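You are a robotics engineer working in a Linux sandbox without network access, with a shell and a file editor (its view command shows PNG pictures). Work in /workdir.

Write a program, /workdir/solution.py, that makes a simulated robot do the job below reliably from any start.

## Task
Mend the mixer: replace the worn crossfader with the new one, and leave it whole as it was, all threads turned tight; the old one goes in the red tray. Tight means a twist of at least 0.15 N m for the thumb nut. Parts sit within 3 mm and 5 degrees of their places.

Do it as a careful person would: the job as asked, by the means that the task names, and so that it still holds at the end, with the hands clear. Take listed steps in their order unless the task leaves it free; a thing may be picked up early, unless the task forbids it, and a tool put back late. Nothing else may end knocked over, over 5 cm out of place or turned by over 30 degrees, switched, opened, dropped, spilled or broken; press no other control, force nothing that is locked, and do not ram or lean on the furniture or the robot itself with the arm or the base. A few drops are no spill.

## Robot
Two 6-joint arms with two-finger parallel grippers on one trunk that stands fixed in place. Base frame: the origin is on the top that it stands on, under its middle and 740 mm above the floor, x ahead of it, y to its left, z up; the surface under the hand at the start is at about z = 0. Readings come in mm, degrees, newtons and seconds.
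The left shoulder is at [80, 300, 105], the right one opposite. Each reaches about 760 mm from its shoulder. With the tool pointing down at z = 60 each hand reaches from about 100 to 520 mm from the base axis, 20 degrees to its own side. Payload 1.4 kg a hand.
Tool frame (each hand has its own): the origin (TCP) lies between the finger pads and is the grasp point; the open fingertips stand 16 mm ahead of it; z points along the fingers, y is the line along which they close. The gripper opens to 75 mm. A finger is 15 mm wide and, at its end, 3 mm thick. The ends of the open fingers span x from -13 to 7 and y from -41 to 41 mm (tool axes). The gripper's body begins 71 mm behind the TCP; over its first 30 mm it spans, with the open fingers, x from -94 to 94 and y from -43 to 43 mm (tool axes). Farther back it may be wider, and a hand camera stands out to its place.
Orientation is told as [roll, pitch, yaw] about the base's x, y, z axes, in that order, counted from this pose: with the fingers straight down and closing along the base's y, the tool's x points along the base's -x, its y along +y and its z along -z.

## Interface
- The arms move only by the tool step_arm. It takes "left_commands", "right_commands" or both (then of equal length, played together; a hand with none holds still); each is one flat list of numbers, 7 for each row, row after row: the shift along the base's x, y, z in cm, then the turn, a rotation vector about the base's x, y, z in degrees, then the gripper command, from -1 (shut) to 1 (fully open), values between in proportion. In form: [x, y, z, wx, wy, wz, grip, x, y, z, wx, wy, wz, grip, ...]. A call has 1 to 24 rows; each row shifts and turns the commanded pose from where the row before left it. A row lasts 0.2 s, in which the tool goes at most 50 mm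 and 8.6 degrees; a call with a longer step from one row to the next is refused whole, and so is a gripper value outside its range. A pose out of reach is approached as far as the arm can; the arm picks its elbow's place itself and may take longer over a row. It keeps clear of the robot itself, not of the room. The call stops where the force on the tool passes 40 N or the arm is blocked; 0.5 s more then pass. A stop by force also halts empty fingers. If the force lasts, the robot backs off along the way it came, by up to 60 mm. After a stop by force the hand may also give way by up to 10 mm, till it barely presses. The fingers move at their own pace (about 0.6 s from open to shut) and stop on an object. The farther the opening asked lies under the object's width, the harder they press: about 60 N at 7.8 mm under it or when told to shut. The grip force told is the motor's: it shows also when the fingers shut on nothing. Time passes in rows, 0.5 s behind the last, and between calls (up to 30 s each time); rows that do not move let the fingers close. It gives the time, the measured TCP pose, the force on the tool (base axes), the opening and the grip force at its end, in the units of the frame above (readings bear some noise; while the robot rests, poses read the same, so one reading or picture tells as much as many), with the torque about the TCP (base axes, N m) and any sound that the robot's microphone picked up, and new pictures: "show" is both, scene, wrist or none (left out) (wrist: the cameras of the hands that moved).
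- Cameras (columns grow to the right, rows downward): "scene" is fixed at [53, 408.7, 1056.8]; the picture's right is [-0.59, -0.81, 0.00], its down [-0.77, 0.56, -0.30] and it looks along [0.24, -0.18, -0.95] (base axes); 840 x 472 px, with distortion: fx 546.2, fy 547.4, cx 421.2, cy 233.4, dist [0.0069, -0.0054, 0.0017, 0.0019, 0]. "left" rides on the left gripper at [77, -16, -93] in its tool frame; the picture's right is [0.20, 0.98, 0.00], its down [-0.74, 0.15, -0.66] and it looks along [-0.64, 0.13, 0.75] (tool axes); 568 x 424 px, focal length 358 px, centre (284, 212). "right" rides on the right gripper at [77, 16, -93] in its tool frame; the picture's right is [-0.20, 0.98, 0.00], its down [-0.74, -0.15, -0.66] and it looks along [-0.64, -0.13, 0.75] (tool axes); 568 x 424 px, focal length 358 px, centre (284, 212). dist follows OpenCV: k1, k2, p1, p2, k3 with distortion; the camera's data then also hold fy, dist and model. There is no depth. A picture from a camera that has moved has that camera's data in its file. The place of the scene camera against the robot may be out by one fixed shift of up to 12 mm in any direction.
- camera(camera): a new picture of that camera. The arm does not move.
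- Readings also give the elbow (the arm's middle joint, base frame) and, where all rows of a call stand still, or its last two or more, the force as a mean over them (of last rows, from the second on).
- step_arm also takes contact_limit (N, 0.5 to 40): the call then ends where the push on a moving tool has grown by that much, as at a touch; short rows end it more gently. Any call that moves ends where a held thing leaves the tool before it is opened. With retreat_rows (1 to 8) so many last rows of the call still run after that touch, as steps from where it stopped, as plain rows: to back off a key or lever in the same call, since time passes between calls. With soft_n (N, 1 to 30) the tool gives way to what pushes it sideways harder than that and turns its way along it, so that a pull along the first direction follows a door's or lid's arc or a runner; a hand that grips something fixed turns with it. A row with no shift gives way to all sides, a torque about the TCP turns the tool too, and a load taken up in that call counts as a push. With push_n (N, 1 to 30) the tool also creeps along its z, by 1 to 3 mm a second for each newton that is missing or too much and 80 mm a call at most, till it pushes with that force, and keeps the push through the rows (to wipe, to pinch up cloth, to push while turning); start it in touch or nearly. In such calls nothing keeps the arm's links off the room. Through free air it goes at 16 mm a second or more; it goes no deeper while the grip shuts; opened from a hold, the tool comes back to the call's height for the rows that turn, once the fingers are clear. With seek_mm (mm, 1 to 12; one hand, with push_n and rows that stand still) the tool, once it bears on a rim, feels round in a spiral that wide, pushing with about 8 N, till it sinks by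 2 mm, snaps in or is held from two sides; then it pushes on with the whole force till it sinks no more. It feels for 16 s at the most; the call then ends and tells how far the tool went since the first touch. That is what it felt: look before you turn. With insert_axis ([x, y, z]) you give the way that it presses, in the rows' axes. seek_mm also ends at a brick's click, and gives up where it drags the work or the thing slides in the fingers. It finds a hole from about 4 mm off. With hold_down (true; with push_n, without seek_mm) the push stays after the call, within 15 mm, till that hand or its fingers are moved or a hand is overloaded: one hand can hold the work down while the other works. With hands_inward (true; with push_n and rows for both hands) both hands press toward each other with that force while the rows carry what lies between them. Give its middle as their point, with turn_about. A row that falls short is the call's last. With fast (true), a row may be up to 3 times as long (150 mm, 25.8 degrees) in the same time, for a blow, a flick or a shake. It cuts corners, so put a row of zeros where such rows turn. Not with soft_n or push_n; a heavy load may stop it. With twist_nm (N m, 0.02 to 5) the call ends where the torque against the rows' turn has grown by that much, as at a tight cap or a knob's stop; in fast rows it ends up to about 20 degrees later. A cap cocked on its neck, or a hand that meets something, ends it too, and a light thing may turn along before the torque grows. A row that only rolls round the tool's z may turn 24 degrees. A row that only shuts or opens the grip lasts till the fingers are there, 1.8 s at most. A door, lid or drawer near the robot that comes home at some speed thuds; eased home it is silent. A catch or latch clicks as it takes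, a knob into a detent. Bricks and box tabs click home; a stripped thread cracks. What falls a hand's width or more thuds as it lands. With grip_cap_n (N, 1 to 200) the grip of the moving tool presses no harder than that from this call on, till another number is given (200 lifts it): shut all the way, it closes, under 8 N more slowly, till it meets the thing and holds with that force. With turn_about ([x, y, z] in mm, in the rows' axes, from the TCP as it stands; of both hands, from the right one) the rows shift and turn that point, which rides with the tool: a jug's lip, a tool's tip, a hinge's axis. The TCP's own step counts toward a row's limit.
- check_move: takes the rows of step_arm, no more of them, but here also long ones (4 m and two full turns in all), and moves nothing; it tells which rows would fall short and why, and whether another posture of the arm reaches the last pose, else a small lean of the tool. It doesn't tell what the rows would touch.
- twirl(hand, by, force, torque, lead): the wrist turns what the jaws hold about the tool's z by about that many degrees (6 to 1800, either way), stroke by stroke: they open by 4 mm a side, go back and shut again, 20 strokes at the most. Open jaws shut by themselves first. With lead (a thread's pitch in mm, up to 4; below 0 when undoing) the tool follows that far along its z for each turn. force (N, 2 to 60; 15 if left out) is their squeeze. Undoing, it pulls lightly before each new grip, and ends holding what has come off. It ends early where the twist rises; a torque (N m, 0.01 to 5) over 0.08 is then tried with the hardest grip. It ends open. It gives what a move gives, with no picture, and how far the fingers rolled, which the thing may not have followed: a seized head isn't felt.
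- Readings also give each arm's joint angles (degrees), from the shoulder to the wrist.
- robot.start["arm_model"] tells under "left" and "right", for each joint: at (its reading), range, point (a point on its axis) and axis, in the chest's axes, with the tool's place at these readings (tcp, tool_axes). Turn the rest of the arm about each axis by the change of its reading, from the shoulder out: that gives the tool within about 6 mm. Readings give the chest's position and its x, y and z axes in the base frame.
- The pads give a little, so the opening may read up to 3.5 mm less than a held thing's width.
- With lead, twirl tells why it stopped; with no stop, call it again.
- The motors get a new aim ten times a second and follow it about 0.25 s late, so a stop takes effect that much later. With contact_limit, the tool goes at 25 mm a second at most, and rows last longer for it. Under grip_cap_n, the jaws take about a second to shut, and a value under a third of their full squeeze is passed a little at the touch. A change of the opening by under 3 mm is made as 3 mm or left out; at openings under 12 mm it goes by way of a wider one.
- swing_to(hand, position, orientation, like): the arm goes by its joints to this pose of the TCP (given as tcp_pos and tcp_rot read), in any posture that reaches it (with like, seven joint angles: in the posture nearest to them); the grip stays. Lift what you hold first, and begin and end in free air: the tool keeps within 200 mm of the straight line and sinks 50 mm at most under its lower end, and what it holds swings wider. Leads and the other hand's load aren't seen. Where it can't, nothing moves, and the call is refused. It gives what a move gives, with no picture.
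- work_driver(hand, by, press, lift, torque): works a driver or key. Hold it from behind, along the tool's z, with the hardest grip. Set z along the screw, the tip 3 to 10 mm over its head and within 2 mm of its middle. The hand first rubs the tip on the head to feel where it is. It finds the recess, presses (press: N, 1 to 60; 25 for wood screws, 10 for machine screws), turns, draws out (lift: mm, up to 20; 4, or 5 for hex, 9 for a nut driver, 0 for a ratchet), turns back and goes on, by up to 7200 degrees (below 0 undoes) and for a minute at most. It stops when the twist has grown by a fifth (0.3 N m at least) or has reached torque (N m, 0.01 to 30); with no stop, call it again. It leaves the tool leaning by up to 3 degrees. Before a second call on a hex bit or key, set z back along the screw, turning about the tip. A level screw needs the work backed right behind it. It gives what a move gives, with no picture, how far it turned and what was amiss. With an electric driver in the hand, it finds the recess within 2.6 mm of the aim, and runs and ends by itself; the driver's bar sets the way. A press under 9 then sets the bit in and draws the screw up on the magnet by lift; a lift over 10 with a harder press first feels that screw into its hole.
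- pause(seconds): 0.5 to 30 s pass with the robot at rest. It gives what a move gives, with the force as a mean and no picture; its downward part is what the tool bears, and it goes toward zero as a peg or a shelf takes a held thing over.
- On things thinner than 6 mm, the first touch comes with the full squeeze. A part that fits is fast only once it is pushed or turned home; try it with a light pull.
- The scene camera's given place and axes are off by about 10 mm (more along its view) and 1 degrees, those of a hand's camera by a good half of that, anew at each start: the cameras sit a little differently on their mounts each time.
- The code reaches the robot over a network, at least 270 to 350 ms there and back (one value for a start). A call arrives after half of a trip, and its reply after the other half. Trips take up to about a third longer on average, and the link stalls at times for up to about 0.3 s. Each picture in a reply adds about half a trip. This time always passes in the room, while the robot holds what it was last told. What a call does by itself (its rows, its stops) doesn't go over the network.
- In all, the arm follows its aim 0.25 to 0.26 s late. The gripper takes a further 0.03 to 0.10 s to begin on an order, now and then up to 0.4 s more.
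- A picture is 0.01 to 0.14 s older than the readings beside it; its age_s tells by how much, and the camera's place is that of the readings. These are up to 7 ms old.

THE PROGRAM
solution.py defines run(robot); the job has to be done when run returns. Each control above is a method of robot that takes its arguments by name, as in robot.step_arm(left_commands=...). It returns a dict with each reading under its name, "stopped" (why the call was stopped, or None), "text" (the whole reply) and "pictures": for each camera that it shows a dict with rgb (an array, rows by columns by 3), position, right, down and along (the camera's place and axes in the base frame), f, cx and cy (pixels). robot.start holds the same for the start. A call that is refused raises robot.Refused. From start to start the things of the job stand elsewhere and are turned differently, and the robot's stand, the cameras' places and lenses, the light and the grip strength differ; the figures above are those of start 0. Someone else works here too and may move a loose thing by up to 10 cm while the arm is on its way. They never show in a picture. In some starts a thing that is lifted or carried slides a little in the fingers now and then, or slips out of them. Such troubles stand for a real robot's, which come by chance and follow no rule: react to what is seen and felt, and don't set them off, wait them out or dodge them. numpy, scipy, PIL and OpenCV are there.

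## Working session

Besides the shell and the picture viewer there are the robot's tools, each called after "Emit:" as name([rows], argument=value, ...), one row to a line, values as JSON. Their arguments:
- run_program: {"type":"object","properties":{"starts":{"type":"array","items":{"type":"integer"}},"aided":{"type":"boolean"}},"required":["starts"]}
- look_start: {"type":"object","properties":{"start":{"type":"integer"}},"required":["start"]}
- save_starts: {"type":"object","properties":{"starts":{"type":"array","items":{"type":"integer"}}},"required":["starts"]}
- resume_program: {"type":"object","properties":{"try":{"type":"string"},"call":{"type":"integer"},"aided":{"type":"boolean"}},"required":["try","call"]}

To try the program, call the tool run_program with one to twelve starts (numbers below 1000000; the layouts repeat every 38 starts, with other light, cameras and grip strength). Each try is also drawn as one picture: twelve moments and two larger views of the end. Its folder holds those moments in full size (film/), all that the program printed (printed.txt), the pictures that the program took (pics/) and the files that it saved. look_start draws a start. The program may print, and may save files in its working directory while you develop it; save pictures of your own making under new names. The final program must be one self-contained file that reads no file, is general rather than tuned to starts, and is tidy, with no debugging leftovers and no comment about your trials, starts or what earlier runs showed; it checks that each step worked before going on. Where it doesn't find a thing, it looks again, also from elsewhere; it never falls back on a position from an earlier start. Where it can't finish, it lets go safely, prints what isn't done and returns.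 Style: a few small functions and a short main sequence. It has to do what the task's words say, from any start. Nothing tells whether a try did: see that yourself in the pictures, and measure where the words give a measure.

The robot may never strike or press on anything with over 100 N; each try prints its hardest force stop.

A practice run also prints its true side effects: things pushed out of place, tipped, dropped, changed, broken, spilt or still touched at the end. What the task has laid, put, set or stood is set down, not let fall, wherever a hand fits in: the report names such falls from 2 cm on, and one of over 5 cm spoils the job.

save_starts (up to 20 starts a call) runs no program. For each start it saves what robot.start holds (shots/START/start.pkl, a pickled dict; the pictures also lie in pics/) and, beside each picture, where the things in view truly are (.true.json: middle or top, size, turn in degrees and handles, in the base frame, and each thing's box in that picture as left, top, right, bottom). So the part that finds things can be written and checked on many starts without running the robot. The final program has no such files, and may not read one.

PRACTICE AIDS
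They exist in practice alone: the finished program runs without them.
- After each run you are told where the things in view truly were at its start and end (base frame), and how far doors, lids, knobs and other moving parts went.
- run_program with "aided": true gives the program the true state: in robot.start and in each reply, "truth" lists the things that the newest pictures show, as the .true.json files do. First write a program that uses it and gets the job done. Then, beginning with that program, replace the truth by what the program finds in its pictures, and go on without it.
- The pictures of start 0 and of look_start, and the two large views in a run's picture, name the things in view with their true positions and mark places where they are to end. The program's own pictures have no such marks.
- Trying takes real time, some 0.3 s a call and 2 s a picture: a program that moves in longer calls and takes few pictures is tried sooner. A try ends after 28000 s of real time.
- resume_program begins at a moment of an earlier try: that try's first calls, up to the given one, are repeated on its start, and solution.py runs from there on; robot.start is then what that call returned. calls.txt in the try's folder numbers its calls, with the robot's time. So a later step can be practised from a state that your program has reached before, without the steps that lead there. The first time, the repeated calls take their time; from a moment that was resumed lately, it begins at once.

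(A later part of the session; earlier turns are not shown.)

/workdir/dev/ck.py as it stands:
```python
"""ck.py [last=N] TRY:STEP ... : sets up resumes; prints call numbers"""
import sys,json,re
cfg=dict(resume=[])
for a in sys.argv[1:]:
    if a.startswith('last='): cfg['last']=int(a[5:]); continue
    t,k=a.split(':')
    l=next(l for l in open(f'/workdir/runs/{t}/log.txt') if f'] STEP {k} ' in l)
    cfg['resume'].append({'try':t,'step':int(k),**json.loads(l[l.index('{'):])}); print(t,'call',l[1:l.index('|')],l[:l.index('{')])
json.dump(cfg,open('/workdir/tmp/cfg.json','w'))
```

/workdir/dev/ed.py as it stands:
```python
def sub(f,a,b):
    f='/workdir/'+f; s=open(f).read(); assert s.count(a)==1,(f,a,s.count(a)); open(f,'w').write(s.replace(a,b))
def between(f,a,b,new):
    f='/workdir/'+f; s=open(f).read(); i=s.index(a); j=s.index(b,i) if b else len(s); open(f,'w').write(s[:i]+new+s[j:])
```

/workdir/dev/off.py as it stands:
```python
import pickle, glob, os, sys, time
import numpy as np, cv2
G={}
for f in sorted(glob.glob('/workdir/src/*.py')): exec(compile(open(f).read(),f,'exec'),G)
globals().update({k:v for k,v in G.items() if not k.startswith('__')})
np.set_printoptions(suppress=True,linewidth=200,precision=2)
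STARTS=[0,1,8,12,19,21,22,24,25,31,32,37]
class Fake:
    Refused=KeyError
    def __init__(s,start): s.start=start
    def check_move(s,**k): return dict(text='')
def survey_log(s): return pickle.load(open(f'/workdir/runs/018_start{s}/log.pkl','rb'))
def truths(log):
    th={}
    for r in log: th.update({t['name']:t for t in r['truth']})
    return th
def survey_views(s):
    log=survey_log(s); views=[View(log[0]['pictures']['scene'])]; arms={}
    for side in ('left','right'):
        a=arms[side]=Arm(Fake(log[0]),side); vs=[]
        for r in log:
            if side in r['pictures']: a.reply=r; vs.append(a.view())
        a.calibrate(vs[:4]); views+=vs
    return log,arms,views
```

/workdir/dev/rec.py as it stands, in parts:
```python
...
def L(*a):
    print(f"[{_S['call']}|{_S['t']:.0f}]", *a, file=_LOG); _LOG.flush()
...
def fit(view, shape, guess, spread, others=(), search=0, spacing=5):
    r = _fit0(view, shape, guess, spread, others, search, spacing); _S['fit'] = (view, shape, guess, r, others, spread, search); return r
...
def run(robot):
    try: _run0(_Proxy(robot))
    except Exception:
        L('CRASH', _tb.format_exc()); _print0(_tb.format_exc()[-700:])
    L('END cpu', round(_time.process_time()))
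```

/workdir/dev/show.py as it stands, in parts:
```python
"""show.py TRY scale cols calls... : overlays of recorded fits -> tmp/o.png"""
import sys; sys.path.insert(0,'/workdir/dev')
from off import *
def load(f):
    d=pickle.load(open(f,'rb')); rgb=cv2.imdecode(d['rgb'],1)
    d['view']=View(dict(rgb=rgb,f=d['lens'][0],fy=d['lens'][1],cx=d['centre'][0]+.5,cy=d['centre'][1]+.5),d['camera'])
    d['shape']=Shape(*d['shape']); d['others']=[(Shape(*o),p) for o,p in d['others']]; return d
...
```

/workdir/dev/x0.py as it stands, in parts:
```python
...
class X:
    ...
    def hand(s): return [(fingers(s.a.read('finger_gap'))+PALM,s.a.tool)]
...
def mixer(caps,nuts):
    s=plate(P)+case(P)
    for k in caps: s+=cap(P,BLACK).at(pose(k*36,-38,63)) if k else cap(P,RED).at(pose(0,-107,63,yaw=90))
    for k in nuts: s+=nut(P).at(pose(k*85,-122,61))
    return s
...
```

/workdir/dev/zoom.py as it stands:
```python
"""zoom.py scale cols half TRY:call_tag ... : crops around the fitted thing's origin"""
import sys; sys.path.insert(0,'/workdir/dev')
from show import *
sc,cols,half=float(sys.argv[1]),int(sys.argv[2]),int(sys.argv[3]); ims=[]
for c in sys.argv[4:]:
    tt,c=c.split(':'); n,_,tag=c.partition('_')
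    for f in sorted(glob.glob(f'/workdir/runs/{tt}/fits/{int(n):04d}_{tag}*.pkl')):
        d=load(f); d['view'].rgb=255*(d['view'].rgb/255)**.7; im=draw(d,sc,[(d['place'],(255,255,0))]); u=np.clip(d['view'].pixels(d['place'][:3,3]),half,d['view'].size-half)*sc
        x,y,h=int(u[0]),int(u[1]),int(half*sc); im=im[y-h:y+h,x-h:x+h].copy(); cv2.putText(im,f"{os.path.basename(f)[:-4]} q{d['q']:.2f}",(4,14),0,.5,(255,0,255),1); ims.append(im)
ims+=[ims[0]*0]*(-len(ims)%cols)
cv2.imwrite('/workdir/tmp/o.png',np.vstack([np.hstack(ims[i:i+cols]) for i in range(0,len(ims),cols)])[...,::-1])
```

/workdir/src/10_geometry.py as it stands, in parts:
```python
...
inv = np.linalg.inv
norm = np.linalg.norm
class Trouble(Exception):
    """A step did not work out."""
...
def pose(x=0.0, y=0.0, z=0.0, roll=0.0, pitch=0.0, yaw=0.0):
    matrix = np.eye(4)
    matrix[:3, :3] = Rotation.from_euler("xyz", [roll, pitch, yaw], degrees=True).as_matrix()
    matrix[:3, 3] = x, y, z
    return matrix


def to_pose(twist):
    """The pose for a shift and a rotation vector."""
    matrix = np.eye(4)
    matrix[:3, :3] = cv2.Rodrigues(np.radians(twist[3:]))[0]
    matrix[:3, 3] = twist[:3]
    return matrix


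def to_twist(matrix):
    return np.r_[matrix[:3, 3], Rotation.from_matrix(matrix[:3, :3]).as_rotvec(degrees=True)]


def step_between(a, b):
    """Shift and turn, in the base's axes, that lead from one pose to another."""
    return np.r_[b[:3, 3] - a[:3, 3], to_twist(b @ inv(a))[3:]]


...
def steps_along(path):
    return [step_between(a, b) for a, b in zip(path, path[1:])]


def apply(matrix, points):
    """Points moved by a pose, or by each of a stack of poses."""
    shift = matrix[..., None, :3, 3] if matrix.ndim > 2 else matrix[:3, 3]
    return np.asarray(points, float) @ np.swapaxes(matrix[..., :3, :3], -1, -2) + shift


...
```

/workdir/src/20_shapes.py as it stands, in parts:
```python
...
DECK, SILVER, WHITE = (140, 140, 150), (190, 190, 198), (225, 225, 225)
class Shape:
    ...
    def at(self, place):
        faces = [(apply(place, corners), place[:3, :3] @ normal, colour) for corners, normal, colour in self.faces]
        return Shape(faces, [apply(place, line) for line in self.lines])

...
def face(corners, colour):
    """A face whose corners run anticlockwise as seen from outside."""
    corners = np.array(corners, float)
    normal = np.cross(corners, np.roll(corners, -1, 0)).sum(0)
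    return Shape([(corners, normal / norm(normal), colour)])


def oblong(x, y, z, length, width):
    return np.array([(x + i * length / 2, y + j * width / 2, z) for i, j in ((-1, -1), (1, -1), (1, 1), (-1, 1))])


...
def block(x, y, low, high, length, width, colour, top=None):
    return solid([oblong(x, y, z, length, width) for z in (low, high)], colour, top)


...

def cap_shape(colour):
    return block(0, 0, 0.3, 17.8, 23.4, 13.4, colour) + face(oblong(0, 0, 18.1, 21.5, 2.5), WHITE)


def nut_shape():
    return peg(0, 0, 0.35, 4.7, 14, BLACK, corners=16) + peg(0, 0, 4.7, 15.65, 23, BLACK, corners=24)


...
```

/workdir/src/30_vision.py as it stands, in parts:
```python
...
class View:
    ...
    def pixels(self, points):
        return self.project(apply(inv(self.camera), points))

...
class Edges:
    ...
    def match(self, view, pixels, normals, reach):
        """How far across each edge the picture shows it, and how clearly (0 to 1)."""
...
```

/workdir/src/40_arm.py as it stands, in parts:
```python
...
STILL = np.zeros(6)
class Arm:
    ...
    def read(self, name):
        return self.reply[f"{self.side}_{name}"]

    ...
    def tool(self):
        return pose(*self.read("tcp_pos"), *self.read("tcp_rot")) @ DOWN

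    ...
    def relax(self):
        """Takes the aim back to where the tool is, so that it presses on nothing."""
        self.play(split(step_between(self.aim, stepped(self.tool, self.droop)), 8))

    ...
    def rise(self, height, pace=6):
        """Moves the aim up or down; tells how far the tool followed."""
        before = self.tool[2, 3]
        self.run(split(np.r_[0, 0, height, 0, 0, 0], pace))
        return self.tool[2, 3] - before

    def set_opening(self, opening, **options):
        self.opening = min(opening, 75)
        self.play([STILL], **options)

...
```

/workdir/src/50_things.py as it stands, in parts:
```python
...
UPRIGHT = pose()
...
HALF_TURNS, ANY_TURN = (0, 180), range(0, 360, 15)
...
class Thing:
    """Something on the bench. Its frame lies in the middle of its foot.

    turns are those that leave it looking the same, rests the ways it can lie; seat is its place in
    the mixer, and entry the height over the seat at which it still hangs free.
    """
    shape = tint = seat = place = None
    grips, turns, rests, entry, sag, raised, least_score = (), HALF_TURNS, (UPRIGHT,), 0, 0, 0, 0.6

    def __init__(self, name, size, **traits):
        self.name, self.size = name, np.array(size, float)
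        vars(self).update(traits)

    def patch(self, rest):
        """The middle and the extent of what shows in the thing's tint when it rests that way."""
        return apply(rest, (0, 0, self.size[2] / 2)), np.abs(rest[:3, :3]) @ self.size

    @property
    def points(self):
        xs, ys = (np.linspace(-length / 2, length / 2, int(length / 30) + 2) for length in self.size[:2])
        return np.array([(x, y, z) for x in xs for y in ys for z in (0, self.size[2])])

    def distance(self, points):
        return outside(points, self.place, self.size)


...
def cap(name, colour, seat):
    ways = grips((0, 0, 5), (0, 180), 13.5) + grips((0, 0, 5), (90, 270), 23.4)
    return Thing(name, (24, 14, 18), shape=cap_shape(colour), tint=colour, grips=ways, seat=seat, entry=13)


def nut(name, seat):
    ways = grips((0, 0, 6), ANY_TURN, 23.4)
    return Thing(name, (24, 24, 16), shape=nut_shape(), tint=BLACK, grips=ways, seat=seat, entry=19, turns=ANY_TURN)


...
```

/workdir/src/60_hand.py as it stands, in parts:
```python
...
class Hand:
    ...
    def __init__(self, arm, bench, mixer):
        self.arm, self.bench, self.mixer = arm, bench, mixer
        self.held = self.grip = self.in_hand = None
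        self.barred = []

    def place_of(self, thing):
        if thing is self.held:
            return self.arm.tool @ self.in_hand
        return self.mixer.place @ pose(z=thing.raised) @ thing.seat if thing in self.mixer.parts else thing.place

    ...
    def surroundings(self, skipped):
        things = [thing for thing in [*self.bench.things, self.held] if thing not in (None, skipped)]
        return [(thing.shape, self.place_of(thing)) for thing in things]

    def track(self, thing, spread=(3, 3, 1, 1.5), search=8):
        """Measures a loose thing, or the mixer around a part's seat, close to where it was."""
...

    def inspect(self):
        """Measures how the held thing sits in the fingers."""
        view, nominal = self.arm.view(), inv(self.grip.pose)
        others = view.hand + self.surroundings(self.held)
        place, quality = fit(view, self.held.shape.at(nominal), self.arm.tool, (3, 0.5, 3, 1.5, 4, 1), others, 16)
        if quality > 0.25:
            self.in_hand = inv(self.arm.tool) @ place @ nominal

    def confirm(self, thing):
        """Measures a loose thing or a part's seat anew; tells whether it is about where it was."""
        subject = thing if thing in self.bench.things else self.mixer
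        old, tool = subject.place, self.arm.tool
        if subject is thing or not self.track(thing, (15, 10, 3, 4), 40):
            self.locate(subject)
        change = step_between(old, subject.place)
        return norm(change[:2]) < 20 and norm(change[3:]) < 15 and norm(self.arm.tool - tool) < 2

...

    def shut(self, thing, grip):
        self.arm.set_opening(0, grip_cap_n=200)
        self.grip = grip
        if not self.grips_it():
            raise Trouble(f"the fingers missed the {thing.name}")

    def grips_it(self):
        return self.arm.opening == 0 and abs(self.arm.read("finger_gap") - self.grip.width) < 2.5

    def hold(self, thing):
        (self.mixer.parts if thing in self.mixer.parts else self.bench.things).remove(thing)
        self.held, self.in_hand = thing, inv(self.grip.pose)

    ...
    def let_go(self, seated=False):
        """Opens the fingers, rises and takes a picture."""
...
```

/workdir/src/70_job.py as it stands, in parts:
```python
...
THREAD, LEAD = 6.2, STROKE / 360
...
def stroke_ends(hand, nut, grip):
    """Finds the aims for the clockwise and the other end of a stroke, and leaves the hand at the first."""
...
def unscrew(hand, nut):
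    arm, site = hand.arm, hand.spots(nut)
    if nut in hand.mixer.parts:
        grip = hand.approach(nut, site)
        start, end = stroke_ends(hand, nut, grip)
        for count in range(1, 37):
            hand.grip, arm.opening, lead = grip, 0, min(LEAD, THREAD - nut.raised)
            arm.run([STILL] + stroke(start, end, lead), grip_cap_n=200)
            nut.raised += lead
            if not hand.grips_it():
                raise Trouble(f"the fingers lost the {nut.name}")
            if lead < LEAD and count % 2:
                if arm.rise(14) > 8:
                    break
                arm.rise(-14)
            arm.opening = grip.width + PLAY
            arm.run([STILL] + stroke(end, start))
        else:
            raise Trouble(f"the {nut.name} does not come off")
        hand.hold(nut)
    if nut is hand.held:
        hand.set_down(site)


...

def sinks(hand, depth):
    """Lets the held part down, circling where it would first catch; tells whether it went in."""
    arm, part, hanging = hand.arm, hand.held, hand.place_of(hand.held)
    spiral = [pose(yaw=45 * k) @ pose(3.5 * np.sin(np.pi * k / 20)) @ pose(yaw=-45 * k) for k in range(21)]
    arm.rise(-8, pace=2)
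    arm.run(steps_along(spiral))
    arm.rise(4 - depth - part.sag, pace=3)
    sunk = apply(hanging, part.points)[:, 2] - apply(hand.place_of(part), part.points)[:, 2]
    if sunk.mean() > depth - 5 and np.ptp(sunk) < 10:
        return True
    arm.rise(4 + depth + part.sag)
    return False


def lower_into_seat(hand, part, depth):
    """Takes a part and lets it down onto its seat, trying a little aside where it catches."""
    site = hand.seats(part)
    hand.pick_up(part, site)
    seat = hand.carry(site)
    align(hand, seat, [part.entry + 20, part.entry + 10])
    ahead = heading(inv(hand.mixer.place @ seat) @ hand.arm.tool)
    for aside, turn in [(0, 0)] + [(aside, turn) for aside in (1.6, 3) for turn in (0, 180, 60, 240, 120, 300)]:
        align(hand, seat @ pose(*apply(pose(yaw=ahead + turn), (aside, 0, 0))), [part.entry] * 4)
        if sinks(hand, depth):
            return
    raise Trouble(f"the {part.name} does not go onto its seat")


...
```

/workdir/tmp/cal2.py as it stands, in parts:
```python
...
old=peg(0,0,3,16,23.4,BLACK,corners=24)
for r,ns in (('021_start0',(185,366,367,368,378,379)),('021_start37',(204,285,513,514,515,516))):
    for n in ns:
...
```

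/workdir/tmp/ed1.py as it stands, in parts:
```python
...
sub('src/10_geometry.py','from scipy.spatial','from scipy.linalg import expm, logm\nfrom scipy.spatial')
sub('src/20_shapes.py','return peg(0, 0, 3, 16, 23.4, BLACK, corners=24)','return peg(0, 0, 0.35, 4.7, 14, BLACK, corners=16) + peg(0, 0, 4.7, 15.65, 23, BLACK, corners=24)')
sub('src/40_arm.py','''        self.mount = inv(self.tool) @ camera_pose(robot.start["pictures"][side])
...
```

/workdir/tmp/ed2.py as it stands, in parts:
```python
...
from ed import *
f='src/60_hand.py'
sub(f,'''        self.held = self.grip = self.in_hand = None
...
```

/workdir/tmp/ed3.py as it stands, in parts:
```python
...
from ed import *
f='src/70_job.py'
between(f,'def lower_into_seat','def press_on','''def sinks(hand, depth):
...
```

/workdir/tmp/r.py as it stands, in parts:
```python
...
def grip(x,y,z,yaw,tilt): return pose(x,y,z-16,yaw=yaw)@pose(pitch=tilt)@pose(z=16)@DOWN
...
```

```bash
cd /workdir && grep "inspect" runs/025_start0/log.txt | sed -e 's/  */ /g; s/\[ /[/g' | tail -52 | cut -c1-90 | awk 'NR%1==0' | head -52; python3 dev/zoom.py 3 3 80 025_start0:557_i 025_start0:561_i 025_start0:563_i 025_start0:588_i 025_start0:685_i 025_start0:686_i
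```

```text
[372|1241] inspect left nut q=0.88 moved [1. 1. -0.1 -0.2 0.2 0. ]
[373|1244] inspect left nut q=0.84 moved [0.9 0.8 -0.2 0.1 -0.1 -0. ]
[374|1248] inspect left nut q=0.75 moved [1. 0.9 -0.1 -0.4 0.3 -0. ]
[375|1251] inspect left nut q=0.79 moved [0.9 0.8 0. -0.3 0.2 -0. ]
[376|1255] inspect left nut q=0.84 moved [1. 1. -0.1 -0.3 0.3 0. ]
[464|1592] inspect right nut q=0.84 moved [-2.3 -1.2 1.7 0.2 0.3 -0. ]
[465|1596] inspect right nut q=0.71 moved [-2.3 -1. 1.4 0.4 0.4 -0. ]
[466|1599] inspect right nut q=0.54 moved [-2.2 -1. 1.3 0.3 0.5 -0. ]
[467|1603] inspect right nut q=0.45 moved [-1.9 -0.7 1. 0.2 0.9 0. ]
[468|1606] inspect right nut q=0.46 moved [-2.2 -0.9 1.2 0.4 0.5 -0. ]
[469|1610] inspect right nut q=0.49 moved [-2.1 -0.9 1. 0.4 0.5 -0. ]
[470|1614] inspect right nut q=0.50 moved [-2.2 -1. 1.3 0.3 0.5 -0. ]
[557|1939] inspect left cap q=0.51 moved [0.7 -3. -0.9 -0.3 0.1 -0. ]
[558|1943] inspect left cap q=0.61 moved [-0.4 2.2 2.2 2.2 0.7 0.1]
[559|1946] inspect left cap q=0.51 moved [0.6 -2.7 -0.4 1.1 0.1 -0.1]
[560|1950] inspect left cap q=0.42 moved [0.4 -1.4 0.1 -1.1 -0.5 -0. ]
[561|1953] inspect left cap q=0.55 moved [-0.3 0.9 -2.9 0.1 0.1 -0. ]
[562|1957] inspect left cap q=0.59 moved [0. -0.4 -3.8 -1.6 -0.2 -0. ]
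[563|1960] inspect left cap q=0.65 moved [-0.4 2.1 -2. 1.2 0.4 0.1]
[585|1993] inspect left cap q=0.47 moved [-0.4 2.3 -2.1 -0.7 -0.1 0.1]
[586|1997] inspect left cap q=0.74 moved [-0.5 2.2 -1.9 1. 0.3 -0. ]
[587|2001] inspect left cap q=0.60 moved [0.7 -3. -0.5 1.6 0.4 -0.1]
[588|2004] inspect left cap q=0.33 moved [0.4 -1.8 -0.1 -0.6 -0.3 -0. ]
[589|2008] inspect left cap q=0.63 moved [0.1 0.2 -3.3 0.3 0. 0.1]
[590|2011] inspect left cap q=0.46 moved [-0.4 2.2 -2. -0.4 -0.2 0.1]
[591|2015] inspect left cap q=0.49 moved [-0.4 1.8 -2.3 -0.4 0. 0.1]
[613|2048] inspect left cap q=0.53 moved [-0.3 2. -1.8 0.2 0.3 0.1]
[614|2051] inspect left cap q=0.70 moved [0.1 -0.3 -3.3 -1.6 -0.1 0.1]
[615|2055] inspect left cap q=0.62 moved [-0.6 2.7 -1.3 0.5 0.5 0.1]
[616|2058] inspect left cap q=0.49 moved [-0.7 3.2 -0.9 1.5 0.7 0.1]
[617|2062] inspect left cap q=0.44 moved [0.4 -1.5 0.5 0.3 -0.1 0. ]
[618|2066] inspect left cap q=0.38 moved [-0.3 1.9 -1.9 -0.3 -0.1 0.1]
[619|2069] inspect left cap q=0.60 moved [-0.5 2.6 -1.4 0.4 0.3 0.1]
[647|2123] inspect right cap q=0.50 moved [0.4 -1.7 -0.8 -1.5 -0.3 -0. ]
[648|2126] inspect right cap q=0.67 moved [0.4 -1.4 -0.5 2.7 0.8 0. ]
[649|2130] inspect right cap q=0.59 moved [0.8 -2.6 -1. 2.1 0.3 0.1]
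[650|2134] inspect right cap q=0.43 moved [0.3 -0.9 -0.1 -0.1 -0.3 0. ]
[651|2137] inspect right cap q=0.56 moved [0. -0.2 -4.2 -0.9 -0.1 0.1]
[652|2140] inspect right cap q=0.62 moved [-0.3 1.5 -2.9 0.9 0.4 0.1]
[653|2144] inspect right cap q=0.49 moved [-0.4 2. -2.7 0.2 0.1 0.1]
[681|2206] inspect red cap q=0.85 moved [0.6 -1.2 -2.1 -0.6 -0.5 -0.2]
[682|2210] inspect red cap q=0.83 moved [0.5 -1. -1.9 -0.7 -0.6 -0.1]
[683|2213] inspect red cap q=0.78 moved [0.4 -0.8 -1.5 -0.8 -0.5 -0.2]
[684|2217] inspect red cap q=0.74 moved [0.3 -0.6 -1.1 -0.9 -0.5 -0.2]
[685|2220] inspect red cap q=0.75 moved [-0.3 0.7 0.6 1.9 0.7 0.2]
[686|2224] inspect red cap q=0.74 moved [-0.2 0.5 0.3 1.8 0.6 0.2]
[687|2228] inspect red cap q=0.72 moved [0.2 -0.4 -0.8 0.8 0.2 0. ]
[709|2261] inspect red cap q=0.85 moved [0.6 -1.1 -1.8 -0.7 -0.2 -0.1]
[710|2265] inspect red cap q=0.84 moved [0.6 -1. -1.7 -0.8 -0.2 -0.1]
[711|2268] inspect red cap q=0.76 moved [0.5 -0.8 -1.5 -0.4 -0. -0. ]
[712|2272] inspect red cap q=0.77 moved [0.6 -0.9 -1.6 -0.4 -0.3 -0.1]
[713|2275] inspect red cap q=0.77 moved [0.6 -0.9 -1.6 -0.4 -0.2 -0.1]
```

View /workdir/tmp/o.png

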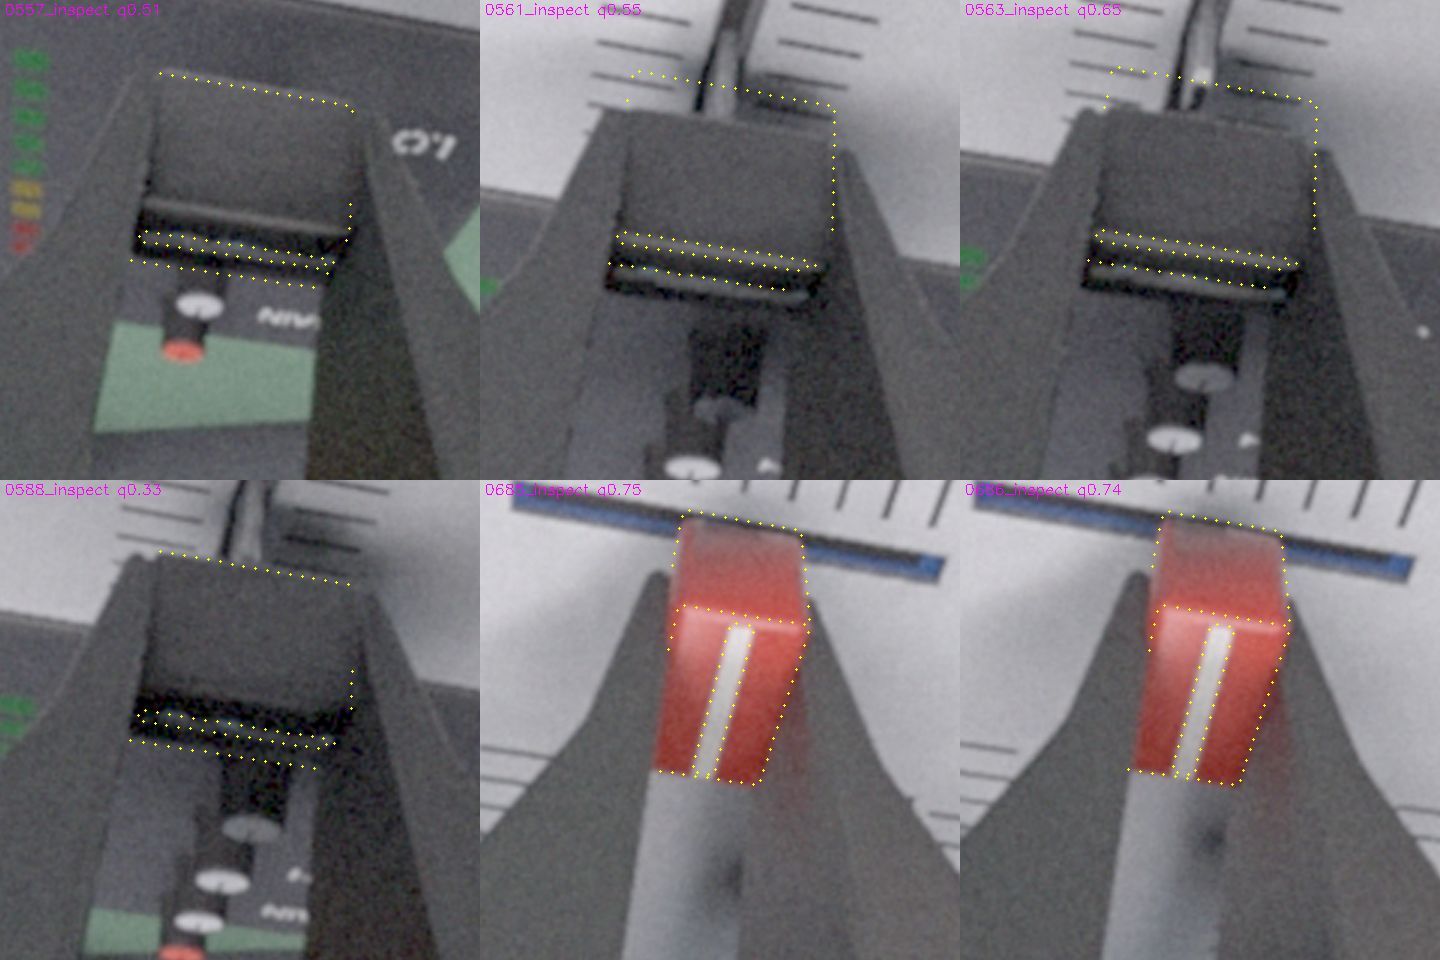

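```bash
cd /workdir && cat > tmp/c1.py <<'EOF'
import sys,re; sys.path.insert(0,'/workdir/dev')
from show import *
ims=[]
for t in ['021_start0','021_start1','021_start12','021_start24','021_start37','025_start0']:
    calls=[int(re.match(r'\[(\d+)',l)[1]) for l in open(f'runs/{t}/log.txt') if re.search(r'track (left|right) cap',l)]
    got=[]
    for c in calls:
        d=load(f'runs/{t}/fits/{c:04d}_track.pkl'); v=d['view']; p=d['place']; eye=apply(inv(p),v.camera[:3,3])
        dist=norm(eye); el=np.degrees(np.arcsin((eye[2]-18)/dist)); az=np.degrees(np.arctan2(abs(eye[1]),abs(eye[0])))
        if dist<150 and all(abs(el-e)>7 or abs(az-a)>20 or (len(d['shape'].faces)>20)!=m for e,a,m in got):
            got.append((el,az,len(d['shape'].faces)>20))
            u=np.clip(v.pixels(apply(p,(0,0,9))),60,v.size-60).astype(int); im=v.rgb[u[1]-60:u[1]+60,u[0]-60:u[0]+60]
            im=cv2.resize((255*(im/255)**.55).astype(np.uint8),None,fx=2.7,fy=2.7,interpolation=cv2.INTER_CUBIC); cv2.putText(im,f'{t[4:]}:{c} el{el:.0f} az{az:.0f} q{d["q"]:.2f}',(3,14),0,.45,(255,0,255),1); ims.append(im)
ims=ims[:20]; ims+=[ims[0]*0]*(-len(ims)%5)
cv2.imwrite('tmp/o.png',np.vstack([np.hstack(ims[i:i+5]) for i in range(0,len(ims),5)])[...,::-1])
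EOF
python3 tmp/c1.py
```

```text
(no output)
```

View /workdir/tmp/o.png

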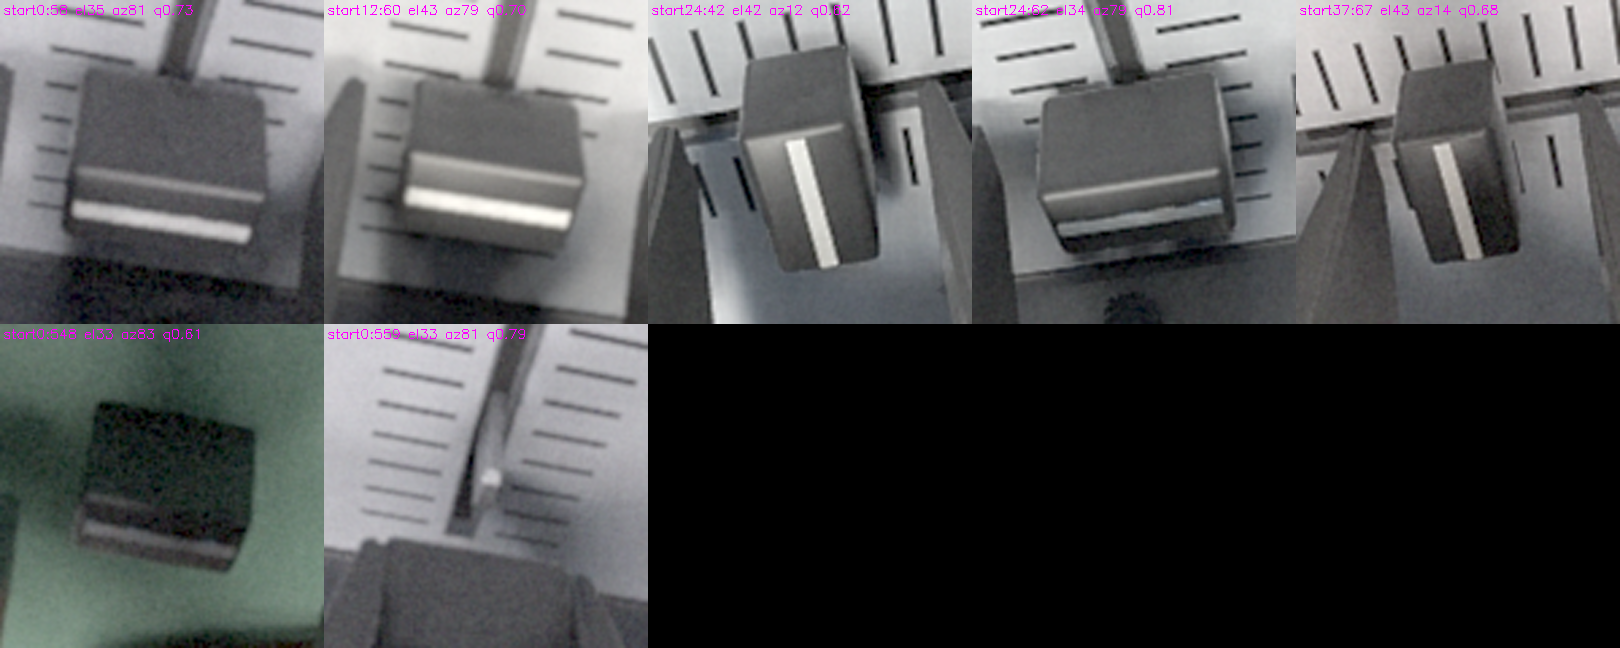

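```bash
cd /workdir
cat > tmp/ed4.py <<'EOF'
import sys; sys.path.insert(0,'/workdir/dev')
from ed import *
f='src/60_hand.py'
sub(f,'self.held = self.grip = self.in_hand = None','self.held = self.grip = self.as_taken = self.in_hand = None')
between(f,'    def inspect(self','    def confirm(','''    def inspect(self):
        """Measures how the held thing sits in the fingers, whose shadow hides what is printed on it."""
        view, shape = self.arm.view(), (self.held.body or self.held.shape).at(self.as_taken)
        others = view.hand + self.surroundings(self.held)
        place, quality = fit(view, shape, self.arm.tool, (2, 0.5, 2, 1.5, self.held.tips, 1), others, 16)
        if quality > 0.25:
            self.in_hand = inv(self.arm.tool) @ place @ self.as_taken

''')
between(f,'    def shut(self','    def grips_it(','''    def shut(self, thing, grip):
        """Shuts the fingers, which square the thing up and centre it between them."""
        offset = to_twist(inv(self.arm.tool) @ self.place_of(thing) @ grip.pose)
        self.grip, self.as_taken = grip, to_pose(offset * (1, 0, 1, 0, 1, 0)) @ inv(grip.pose)
        self.arm.set_opening(0, grip_cap_n=200)
        if not self.grips_it():
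            raise Trouble(f"the fingers missed the {thing.name}")

''')
sub(f,'self.held, self.in_hand = thing, inv(self.grip.pose)','self.held, self.in_hand = thing, self.as_taken')
f='src/50_things.py'
sub(f,'shape = tint = seat = place = None','shape = body = tint = seat = place = None')
sub(f,'''least_score = (), HALF_TURNS, (UPRIGHT,), 0, 0, 0, 0.6''','''tips, least_score = (), HALF_TURNS, (UPRIGHT,), 0, 0, 0, 4, 0.6''')
sub(f,'''    return Thing(name, (24, 14, 18), shape=cap_shape(colour), tint=colour, grips=ways, seat=seat, entry=13)''','''    body, stripe = block(0, 0, 0.3, 17.8, 23.4, 13.4, colour), face(oblong(0, 0, 18.1, 21.5, 2.5), WHITE)
    return Thing(name, (24, 14, 18), shape=body + stripe, body=body, tint=colour, grips=ways, seat=seat, entry=13, tips=1)''')
between('src/20_shapes.py','def cap_shape','def nut_shape','')
f='src/70_job.py'
sub(f,'            hand.grip, arm.opening, lead = grip, 0, min(LEAD, THREAD - nut.raised)','            arm.opening, lead = 0, min(LEAD, THREAD - nut.raised)')
sub(f,'''        start, end = stroke_ends(hand, nut, grip)
''','''        start, end = stroke_ends(hand, nut, grip)
        hand.grip, hand.as_taken = grip, inv(grip.pose)
''')
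between(f,'def sinks(','def lower_into_seat','''def sinks(hand, seat, depth):
    """Lets the held part down, circling where it would first catch; tells whether it went in."""
    arm, part = hand.arm, hand.held
    spiral = [pose(yaw=45 * k) @ pose(3.5 * np.sin(np.pi * k / 20)) @ pose(yaw=-45 * k) for k in range(21)]
    arm.rise(-8, pace=2)
    arm.run(steps_along(spiral))
    arm.rise(4 - depth - part.sag, pace=3)
    left = apply(inv(hand.mixer.place @ seat) @ hand.place_of(part), part.points)[:, 2] - part.points[:, 2]
    if left.mean() < part.entry - depth + 5 and np.ptp(left) < 10:
        return True
    arm.rise(4 + depth + part.sag)
    return False


''')
sub(f,'if sinks(hand, depth):','if sinks(hand, seat, depth):')
EOF
python3 tmp/ed4.py
cat > dev/x4.py <<'EOF'
def press_on(hand, part):
    arm=hand.arm
    lower_into_seat(hand, part, part.entry - 1)
    arm.sounds=''; arm.run([STILL],look=True); hand.track(part); start=arm.tool; m0=hand.mixer.place; a0=arm.aim
    for k in range(14):
        step=step_between(arm.tool,start)*(0,0,0,1,1,1)*.8; step[2]=-5
        arm.run([step,STILL],look=True); hand.track(part)
        L('TEST read',step_between(start,arm.tool),'unread',step_between(hand.mixer.place@part.seat,m0@part.seat),'F',arm.read('ft_force'),[(t['centre'],t['tilt'],t['yaw']) for t in _S['now'] if 'cap' in t['name'] and norm(np.array(t['centre'])-arm.tool[:3,3])<30])
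        if 'snap' in arm.sounds: break
    arm.relax(); hand.let_go(seated=True)
EOF
sh build.sh rec x4; python3 dev/ck.py 025_start0:12; cat runs/025_start0/calls.txt | sed -n '1p;186p'
```

```text
025_start0 call 543 [543|1905] STEP 12 press_on left cap 
1 2.9 s step_arm
186 633.3 s step_arm
```

```bash
cd /workdir && sed -n '542,545p' runs/025_start0/calls.txt
```

```text
542 1903.3 s step_arm
543 1905.4 s step_arm
544 1906.1 s check_move
545 1906.5 s check_move
```

Emit:
resume_program(try="025_start0", call=543, aided=true)

```text
start 0: the program ran to its end; ended at 2169 s after 112 calls; force stops 0; side effects: none; picture: runs/026_start0/film.png
truly, at the start (base frame, mm): scratch mixer middle [370.0, 19.0, 38.0], turned -159.0 degrees; face plate middle [343.0, 90.0, 69.0], turned -159.0 degrees; thumb nut middle [407.0, 163.0, 69.0], turned -159.0 degrees; black fader cap middle [390.0, 68.0, 72.0], turned -159.0 degrees; thumb nut middle [247.0, 104.0, 69.0], turned -159.0 degrees; black fader cap middle [323.0, 42.0, 72.0], turned -159.0 degrees; red fader cap middle [332.0, 120.0, 72.0], turned -159.0 degrees; worn crossfader middle [332.0, 120.0, 54.0], turned -159.0 degrees; scrap tray top [396.0, 368.0, 4.0], turned -51.0 degrees; cable tie tub middle [460.0, -346.0, 56.0], turned -135.0 degrees; red tray middle [396.0, 368.0, 13.0], turned -51.0 degrees; jack packet middle [368.0, -424.0, 20.0], turned -128.0 degrees; contact cleaner tin middle [283.0, -509.0, 70.0], turned -135.0 degrees; leaflet middle [716.0, 250.0, 133.0], turned -120.0 degrees
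truly, at the end (base frame, mm): scratch mixer middle [381.0, 46.0, 38.0], turned -166.0 degrees; face plate middle [363.0, 120.0, 69.0], turned -166.0 degrees; new crossfader middle [355.0, 150.0, 54.0], turned -166.0 degrees; thumb nut middle [434.0, 185.0, 69.0], turned 96.0 degrees; black fader cap middle [407.0, 92.0, 72.0], turned -166.0 degrees; thumb nut middle [269.0, 144.0, 69.0], turned -11.0 degrees; black fader cap middle [337.0, 74.0, 72.0], turned -166.0 degrees; red fader cap middle [355.0, 150.0, 72.0], turned -166.0 degrees; worn crossfader middle [395.0, 369.0, 23.0], turned 130.0 degrees; scrap tray top [396.0, 368.0, 4.0], turned -51.0 degrees; contact cleaner tin middle [283.0, -509.0, 70.0], turned -135.0 degrees; jack packet middle [368.0, -424.0, 20.0], turned -128.0 degrees; red tray middle [396.0, 368.0, 13.0], turned -51.0 degrees; cable tie tub middle [460.0, -346.0, 56.0], turned -135.0 degrees
The mixer is mended.
```

```bash
cd /workdir && grep "TEST\|STEP\|inspect\|HEARD\|CRASH" runs/026_start0/log.txt | sed -e 's/  */ /g; s/\[ /[/g' | cut -c1-220
```

```text
[543|0] STEP 12 press_on left cap {"side": "left", "tcp": [269.8, 145.9, 129.1]}
[555|1931] inspect left cap q=0.31 moved [-0. 0.1 -0.3 0.1 -0.2 -0. ]
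[556|1935] inspect left cap q=0.62 moved [-0.3 0.9 -3.2 0.1 0.1 0. ]
[557|1938] inspect left cap q=0.46 moved [0.1 -0.4 0.2 0. -0.2 0. ]
[558|1942] inspect left cap q=0.25 moved [-0.4 2. -2.5 0.2 -0.1 0.1]
[559|1946] inspect left cap q=0.30 moved [0.1 -0.4 0.3 0. -0.3 -0.1]
[560|1949] inspect left cap q=0.29 moved [0.1 -0.5 0.2 0. -0.3 -0.1]
[561|1953] inspect left cap q=0.40 moved [-0.7 3. -2.5 0.2 -0.1 0. ]
[566|1964] TEST read [0.1 -0.4 -0.2 -0.1 -0.2 0.1] unread [0.2 0.2 0.1 -0. -0. -0. ] F [0.7, -0.8, 4.9] [([407.0, 92.0, 73.0], 1, -166.0)]
[567|1966] TEST read [0.3 -0.1 -0.4 -0.4 -0.6 0.1] unread [-0.1 -0. 0.3 -0. 0. -0.1] F [1.6, -0.5, 7.1] [([407.0, 92.0, 73.0], 1, -166.0)]
[568|1968] TEST read [0.3 0. -0.7 -0.4 -0.5 0.1] unread [-0.1 -0.1 0.5 0. -0.1 -0.1] F [0.2, 0.1, 8.7] [([407.0, 92.0, 73.0], 1, -166.0)]
[569|1969] TEST read [0.4 0. -1.2 -0.4 -0.5 -0.1] unread [-0.2 -0.1 1. -0. -0.1 -0. ] F [-1.0, 0.7, 11.1] [([407.0, 92.0, 73.0], 1, -166.0)]
[570|1971] TEST read [0.1 -0.4 -1.3 -0.4 -0.5 0. ] unread [0.1 0.3 1.1 -0. -0.1 0. ] F [-1.4, 1.2, 10.6] [([407.0, 92.0, 73.0], 1, -166.0)]
[571|1973] TEST read [0. -0.5 -1.5 -0.3 -0.4 0. ] unread [0.2 0.4 1.3 -0.1 -0.1 0. ] F [-3.4, 2.5, 12.1] [([407.0, 92.0, 73.0], 1, -166.0)]
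[572|1974] TEST read [-0.2 -1.3 -1.8 -0.2 -0.3 0.3] unread [0.4 1.1 1.5 -0.1 -0.1 0.2] F [-4.4, 3.1, 14.4] [([407.0, 92.0, 73.0], 1, -166.0)]
[573|1976] TEST read [-0.3 -1.6 -2.1 -0.1 -0.2 0.3] unread [0.5 1.4 1.8 -0.2 -0.1 0.1] F [-4.2, 3.3, 16.0] [([407.0, 92.0, 73.0], 1, -166.0)]
[574|1978] TEST read [-0.2 -1.5 -2.3 -0.2 -0.3 0.1] unread [0.5 1.3 1.9 -0.1 -0.1 0.2] F [-2.7, 2.9, 18.6] [([407.0, 92.0, 73.0], 1, -166.0)]
[575|1980] TEST read [-0.2 -1.6 -2.4 -0.1 -0.2 -0. ] unread [0.5 1.4 2. -0.2 -0.1 0.2] F [-4.4, 3.3, 21.2] [([407.0, 92.0, 73.0], 1, -166.0)]
[576|1981] . l 2 d [0. 0. -5.] [0.1 0.2 0. ] -> [406. 96.1 77.6] [-0.7 -20.5 -75.7] gap 23.5 F [-5.8 4.8 23.5] Tz -0.03 PIC HEARD snap 
[576|1981] TEST read [-0.5 -1.4 -3.5 -0.1 -0. 0. ] unread [0.5 1.4 2.2 -0.2 -0.1 0.2] F [-5.8, 4.8, 23.5] [([406.0, 92.0, 72.0], 1, -166.0)]
[579|1987] STEP 13 press_on right cap {"side": "left", "tcp": [405.7, 97.7, 126.7]}
[592|2017] inspect right cap q=0.32 moved [-0.1 0.2 -0.4 -0. 0.2 0. ]
[593|2021] inspect right cap q=0.64 moved [-0.6 2.8 0.7 0. -0. 0.1]
[594|2024] inspect right cap q=0.48 moved [0.1 -0.3 0.1 0. -0.2 -0. ]
[595|2028] inspect right cap q=0.45 moved [-0.3 1.5 -3.1 0.2 -0.1 0. ]
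[596|2031] inspect right cap q=0.36 moved [0.1 -0.4 0.2 0. -0.2 -0. ]
[597|2035] inspect right cap q=0.34 moved [0.1 -0.4 0.2 0. -0.2 -0.1]
[598|2038] inspect right cap q=0.49 moved [-0.5 2.5 -2.6 0.2 -0.1 0.1]
[603|2050] TEST read [-0.2 -0.1 -0.4 -0.5 -0.5 -0.1] unread [0.1 0.2 0.3 0. -0.1 0.1] F [0.3, 0.0, 4.9] [([337.0, 74.0, 73.0], 0, -166.0)]
[604|2052] TEST read [0. -0.3 -0.5 -0.5 -0.5 -0.1] unread [-0.1 0.4 0.3 0. -0.1 0.1] F [-1.6, 1.4, 6.0] [([337.0, 74.0, 73.0], 0, -166.0)]
[605|2053] TEST read [0.2 0. -0.7 -0.5 -0.4 0. ] unread [-0.3 0.1 0.5 -0. -0.1 0. ] F [-1.1, 1.3, 9.0] [([337.0, 74.0, 73.0], 0, -166.0)]
[606|2055] TEST read [-0.1 -0.6 -1. -0.4 -0.4 0.1] unread [0.1 0.7 0.8 -0.1 -0. 0.1] F [-2.1, 2.9, 11.5] [([337.0, 74.0, 73.0], 0, -166.0)]
[607|2056] TEST read [-0.1 -0.5 -1.4 -0.3 -0.3 0.3] unread [0.1 0.5 1.1 -0.2 -0.1 0.1] F [-4.4, 3.4, 12.9] [([337.0, 74.0, 73.0], 1, -166.0)]
[608|2058] TEST read [0. -0.4 -1.6 -0.3 -0.3 0.3] unread [-0.1 0.4 1.3 -0.2 -0.1 0.1] F [-4.2, 1.6, 16.1] [([337.0, 74.0, 73.0], 1, -166.0)]
[609|2060] TEST read [-0.2 -0.7 -1.9 -0.4 -0.2 0.1] unread [0.2 0.7 1.5 -0.2 -0.1 0.2] F [-4.8, 3.6, 19.1] [([337.0, 74.0, 73.0], 1, -166.0)]
[610|2062] TEST read [-0.5 -1.1 -2.1 -0.4 -0.2 0.1] unread [0.5 1.1 1.7 -0.2 -0.1 0.3] F [-4.6, 4.2, 21.5] [([337.0, 74.0, 73.0], 1, -166.0)]
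[611|2063] . l 2 d [0. 0. -5.] [0.3 0.2 -0.1] -> [336.6 79.7 79.5] [-0.5 -19.9 -75.5] gap 23.3 F [-5.6 5.5 23.3] Tz -0.01 PIC HEARD snap 
[611|2063] TEST read [-0.9 -0.9 -3.2 -0.3 -0.1 0.2] unread [0.6 1.1 1.9 -0.2 -0. 0.3] F [-5.6, 5.5, 23.3] [([337.0, 74.0, 72.0], 1, -166.0)]
[614|2069] STEP 14 press_on red cap {"side": "left", "tcp": [336.7, 80.4, 125.7]}
[629|2109] inspect red cap q=0.82 moved [0.3 -0.4 -0.8 -0.2 -0.6 -0.1]
[630|2113] inspect red cap q=0.83 moved [0.4 -0.4 -0.7 -0.2 -0.5 -0.1]
[631|2117] inspect red cap q=0.72 moved [0.3 -0.3 -0.6 -0. -0.5 -0.2]
[632|2120] inspect red cap q=0.63 moved [0.2 -0.1 -0.4 0. -0.3 -0.1]
[633|2124] inspect red cap q=0.62 moved [0.2 -0.2 -0.4 0. -0.4 -0.1]
[638|2135] TEST read [0. -0.1 -0.3 0. -0.1 -0. ] unread [0. 0.5 0.1 -0.2 -0. -0.1] F [2.2, -0.7, 7.1] [([355.0, 150.0, 73.0], 1, -166.0)]
[639|2137] TEST read [0. 0.1 -0.5 -0.1 -0.3 -0. ] unread [-0.1 0.1 0.4 0.1 0.1 0.1] F [2.2, -2.1, 7.2] [([355.0, 150.0, 73.0], 1, -166.0)]
[640|2139] TEST read [-0.6 0.7 -1. -0.2 -0.8 -0. ] unread [0.3 -0.4 0.9 0.2 0.1 0. ] F [2.1, -1.5, 10.2] [([355.0, 150.0, 73.0], 2, -166.0)]
[641|2141] TEST read [-0.6 0.6 -1.3 -0.2 -0.7 -0. ] unread [0.3 -0.2 1.2 0.1 -0. -0. ] F [-1.2, 0.1, 11.7] [([355.0, 150.0, 73.0], 2, -166.0)]
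[642|2142] TEST read [-0.6 0.6 -1.5 -0.1 -0.7 -0. ] unread [0.3 -0.3 1.4 0.1 -0. -0. ] F [-2.7, -0.7, 12.3] [([355.0, 150.0, 73.0], 2, -166.0)]
[643|2144] TEST read [-0.6 0.7 -1.5 -0.2 -0.6 -0. ] unread [0.4 -0.4 1.3 0.2 -0. -0. ] F [-2.6, -1.2, 14.2] [([355.0, 150.0, 73.0], 2, -166.0)]
[644|2146] TEST read [-0.7 0.6 -1.7 -0.2 -0.7 -0. ] unread [0.4 -0.1 1.5 0.1 -0.1 -0. ] F [-0.5, -1.8, 18.3] [([355.0, 150.0, 73.0], 2, -166.0)]
[645|2148] TEST read [-0.5 0.6 -1.9 0. -0.2 -0. ] unread [0.4 -0.4 1.6 0.1 -0.1 -0. ] F [-2.2, -0.4, 20.5] [([355.0, 150.0, 73.0], 1, -166.0)]
[646|2149] TEST read [-0.4 0.2 -2.2 0. -0.2 -0. ] unread [0.3 0.1 1.9 0.1 -0.2 -0. ] F [-1.7, -2.1, 24.3] [([355.0, 150.0, 73.0], 1, -166.0)]
[647|2151] TEST read [-1.3 0.7 -3.5 0.1 0. 0. ] unread [1.3 -0.5 3.2 0.2 -0.4 -0.1] F [-1.6, -2.2, 26.0] [([355.0, 150.0, 73.0], 1, -166.0)]
[648|2152] . l 2 d [0. 0. -5.] [-0.1 -0. -0. ] -> [354.9 152.4 79.4] [-0.4 0.4 -76.1] gap 13.4 F [-1.2 -2.1 27.4] Tz 0.01 PIC HEARD snap 
[648|2152] TEST read [-1.9 0.6 -4.6 -0.1 -0. -0.1] unread [1.7 -0.7 3.4 0.1 -0.5 0.1] F [-1.2, -2.1, 27.4] [([355.0, 150.0, 72.0], 1, -166.0)]
```

```bash
cd /workdir && python3 dev/zoom.py 3 3 80 026_start0:556_i 026_start0:557_i 026_start0:560_i 026_start0:561_i 026_start0:593_i 026_start0:597_i
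```

```text
(no output)
```

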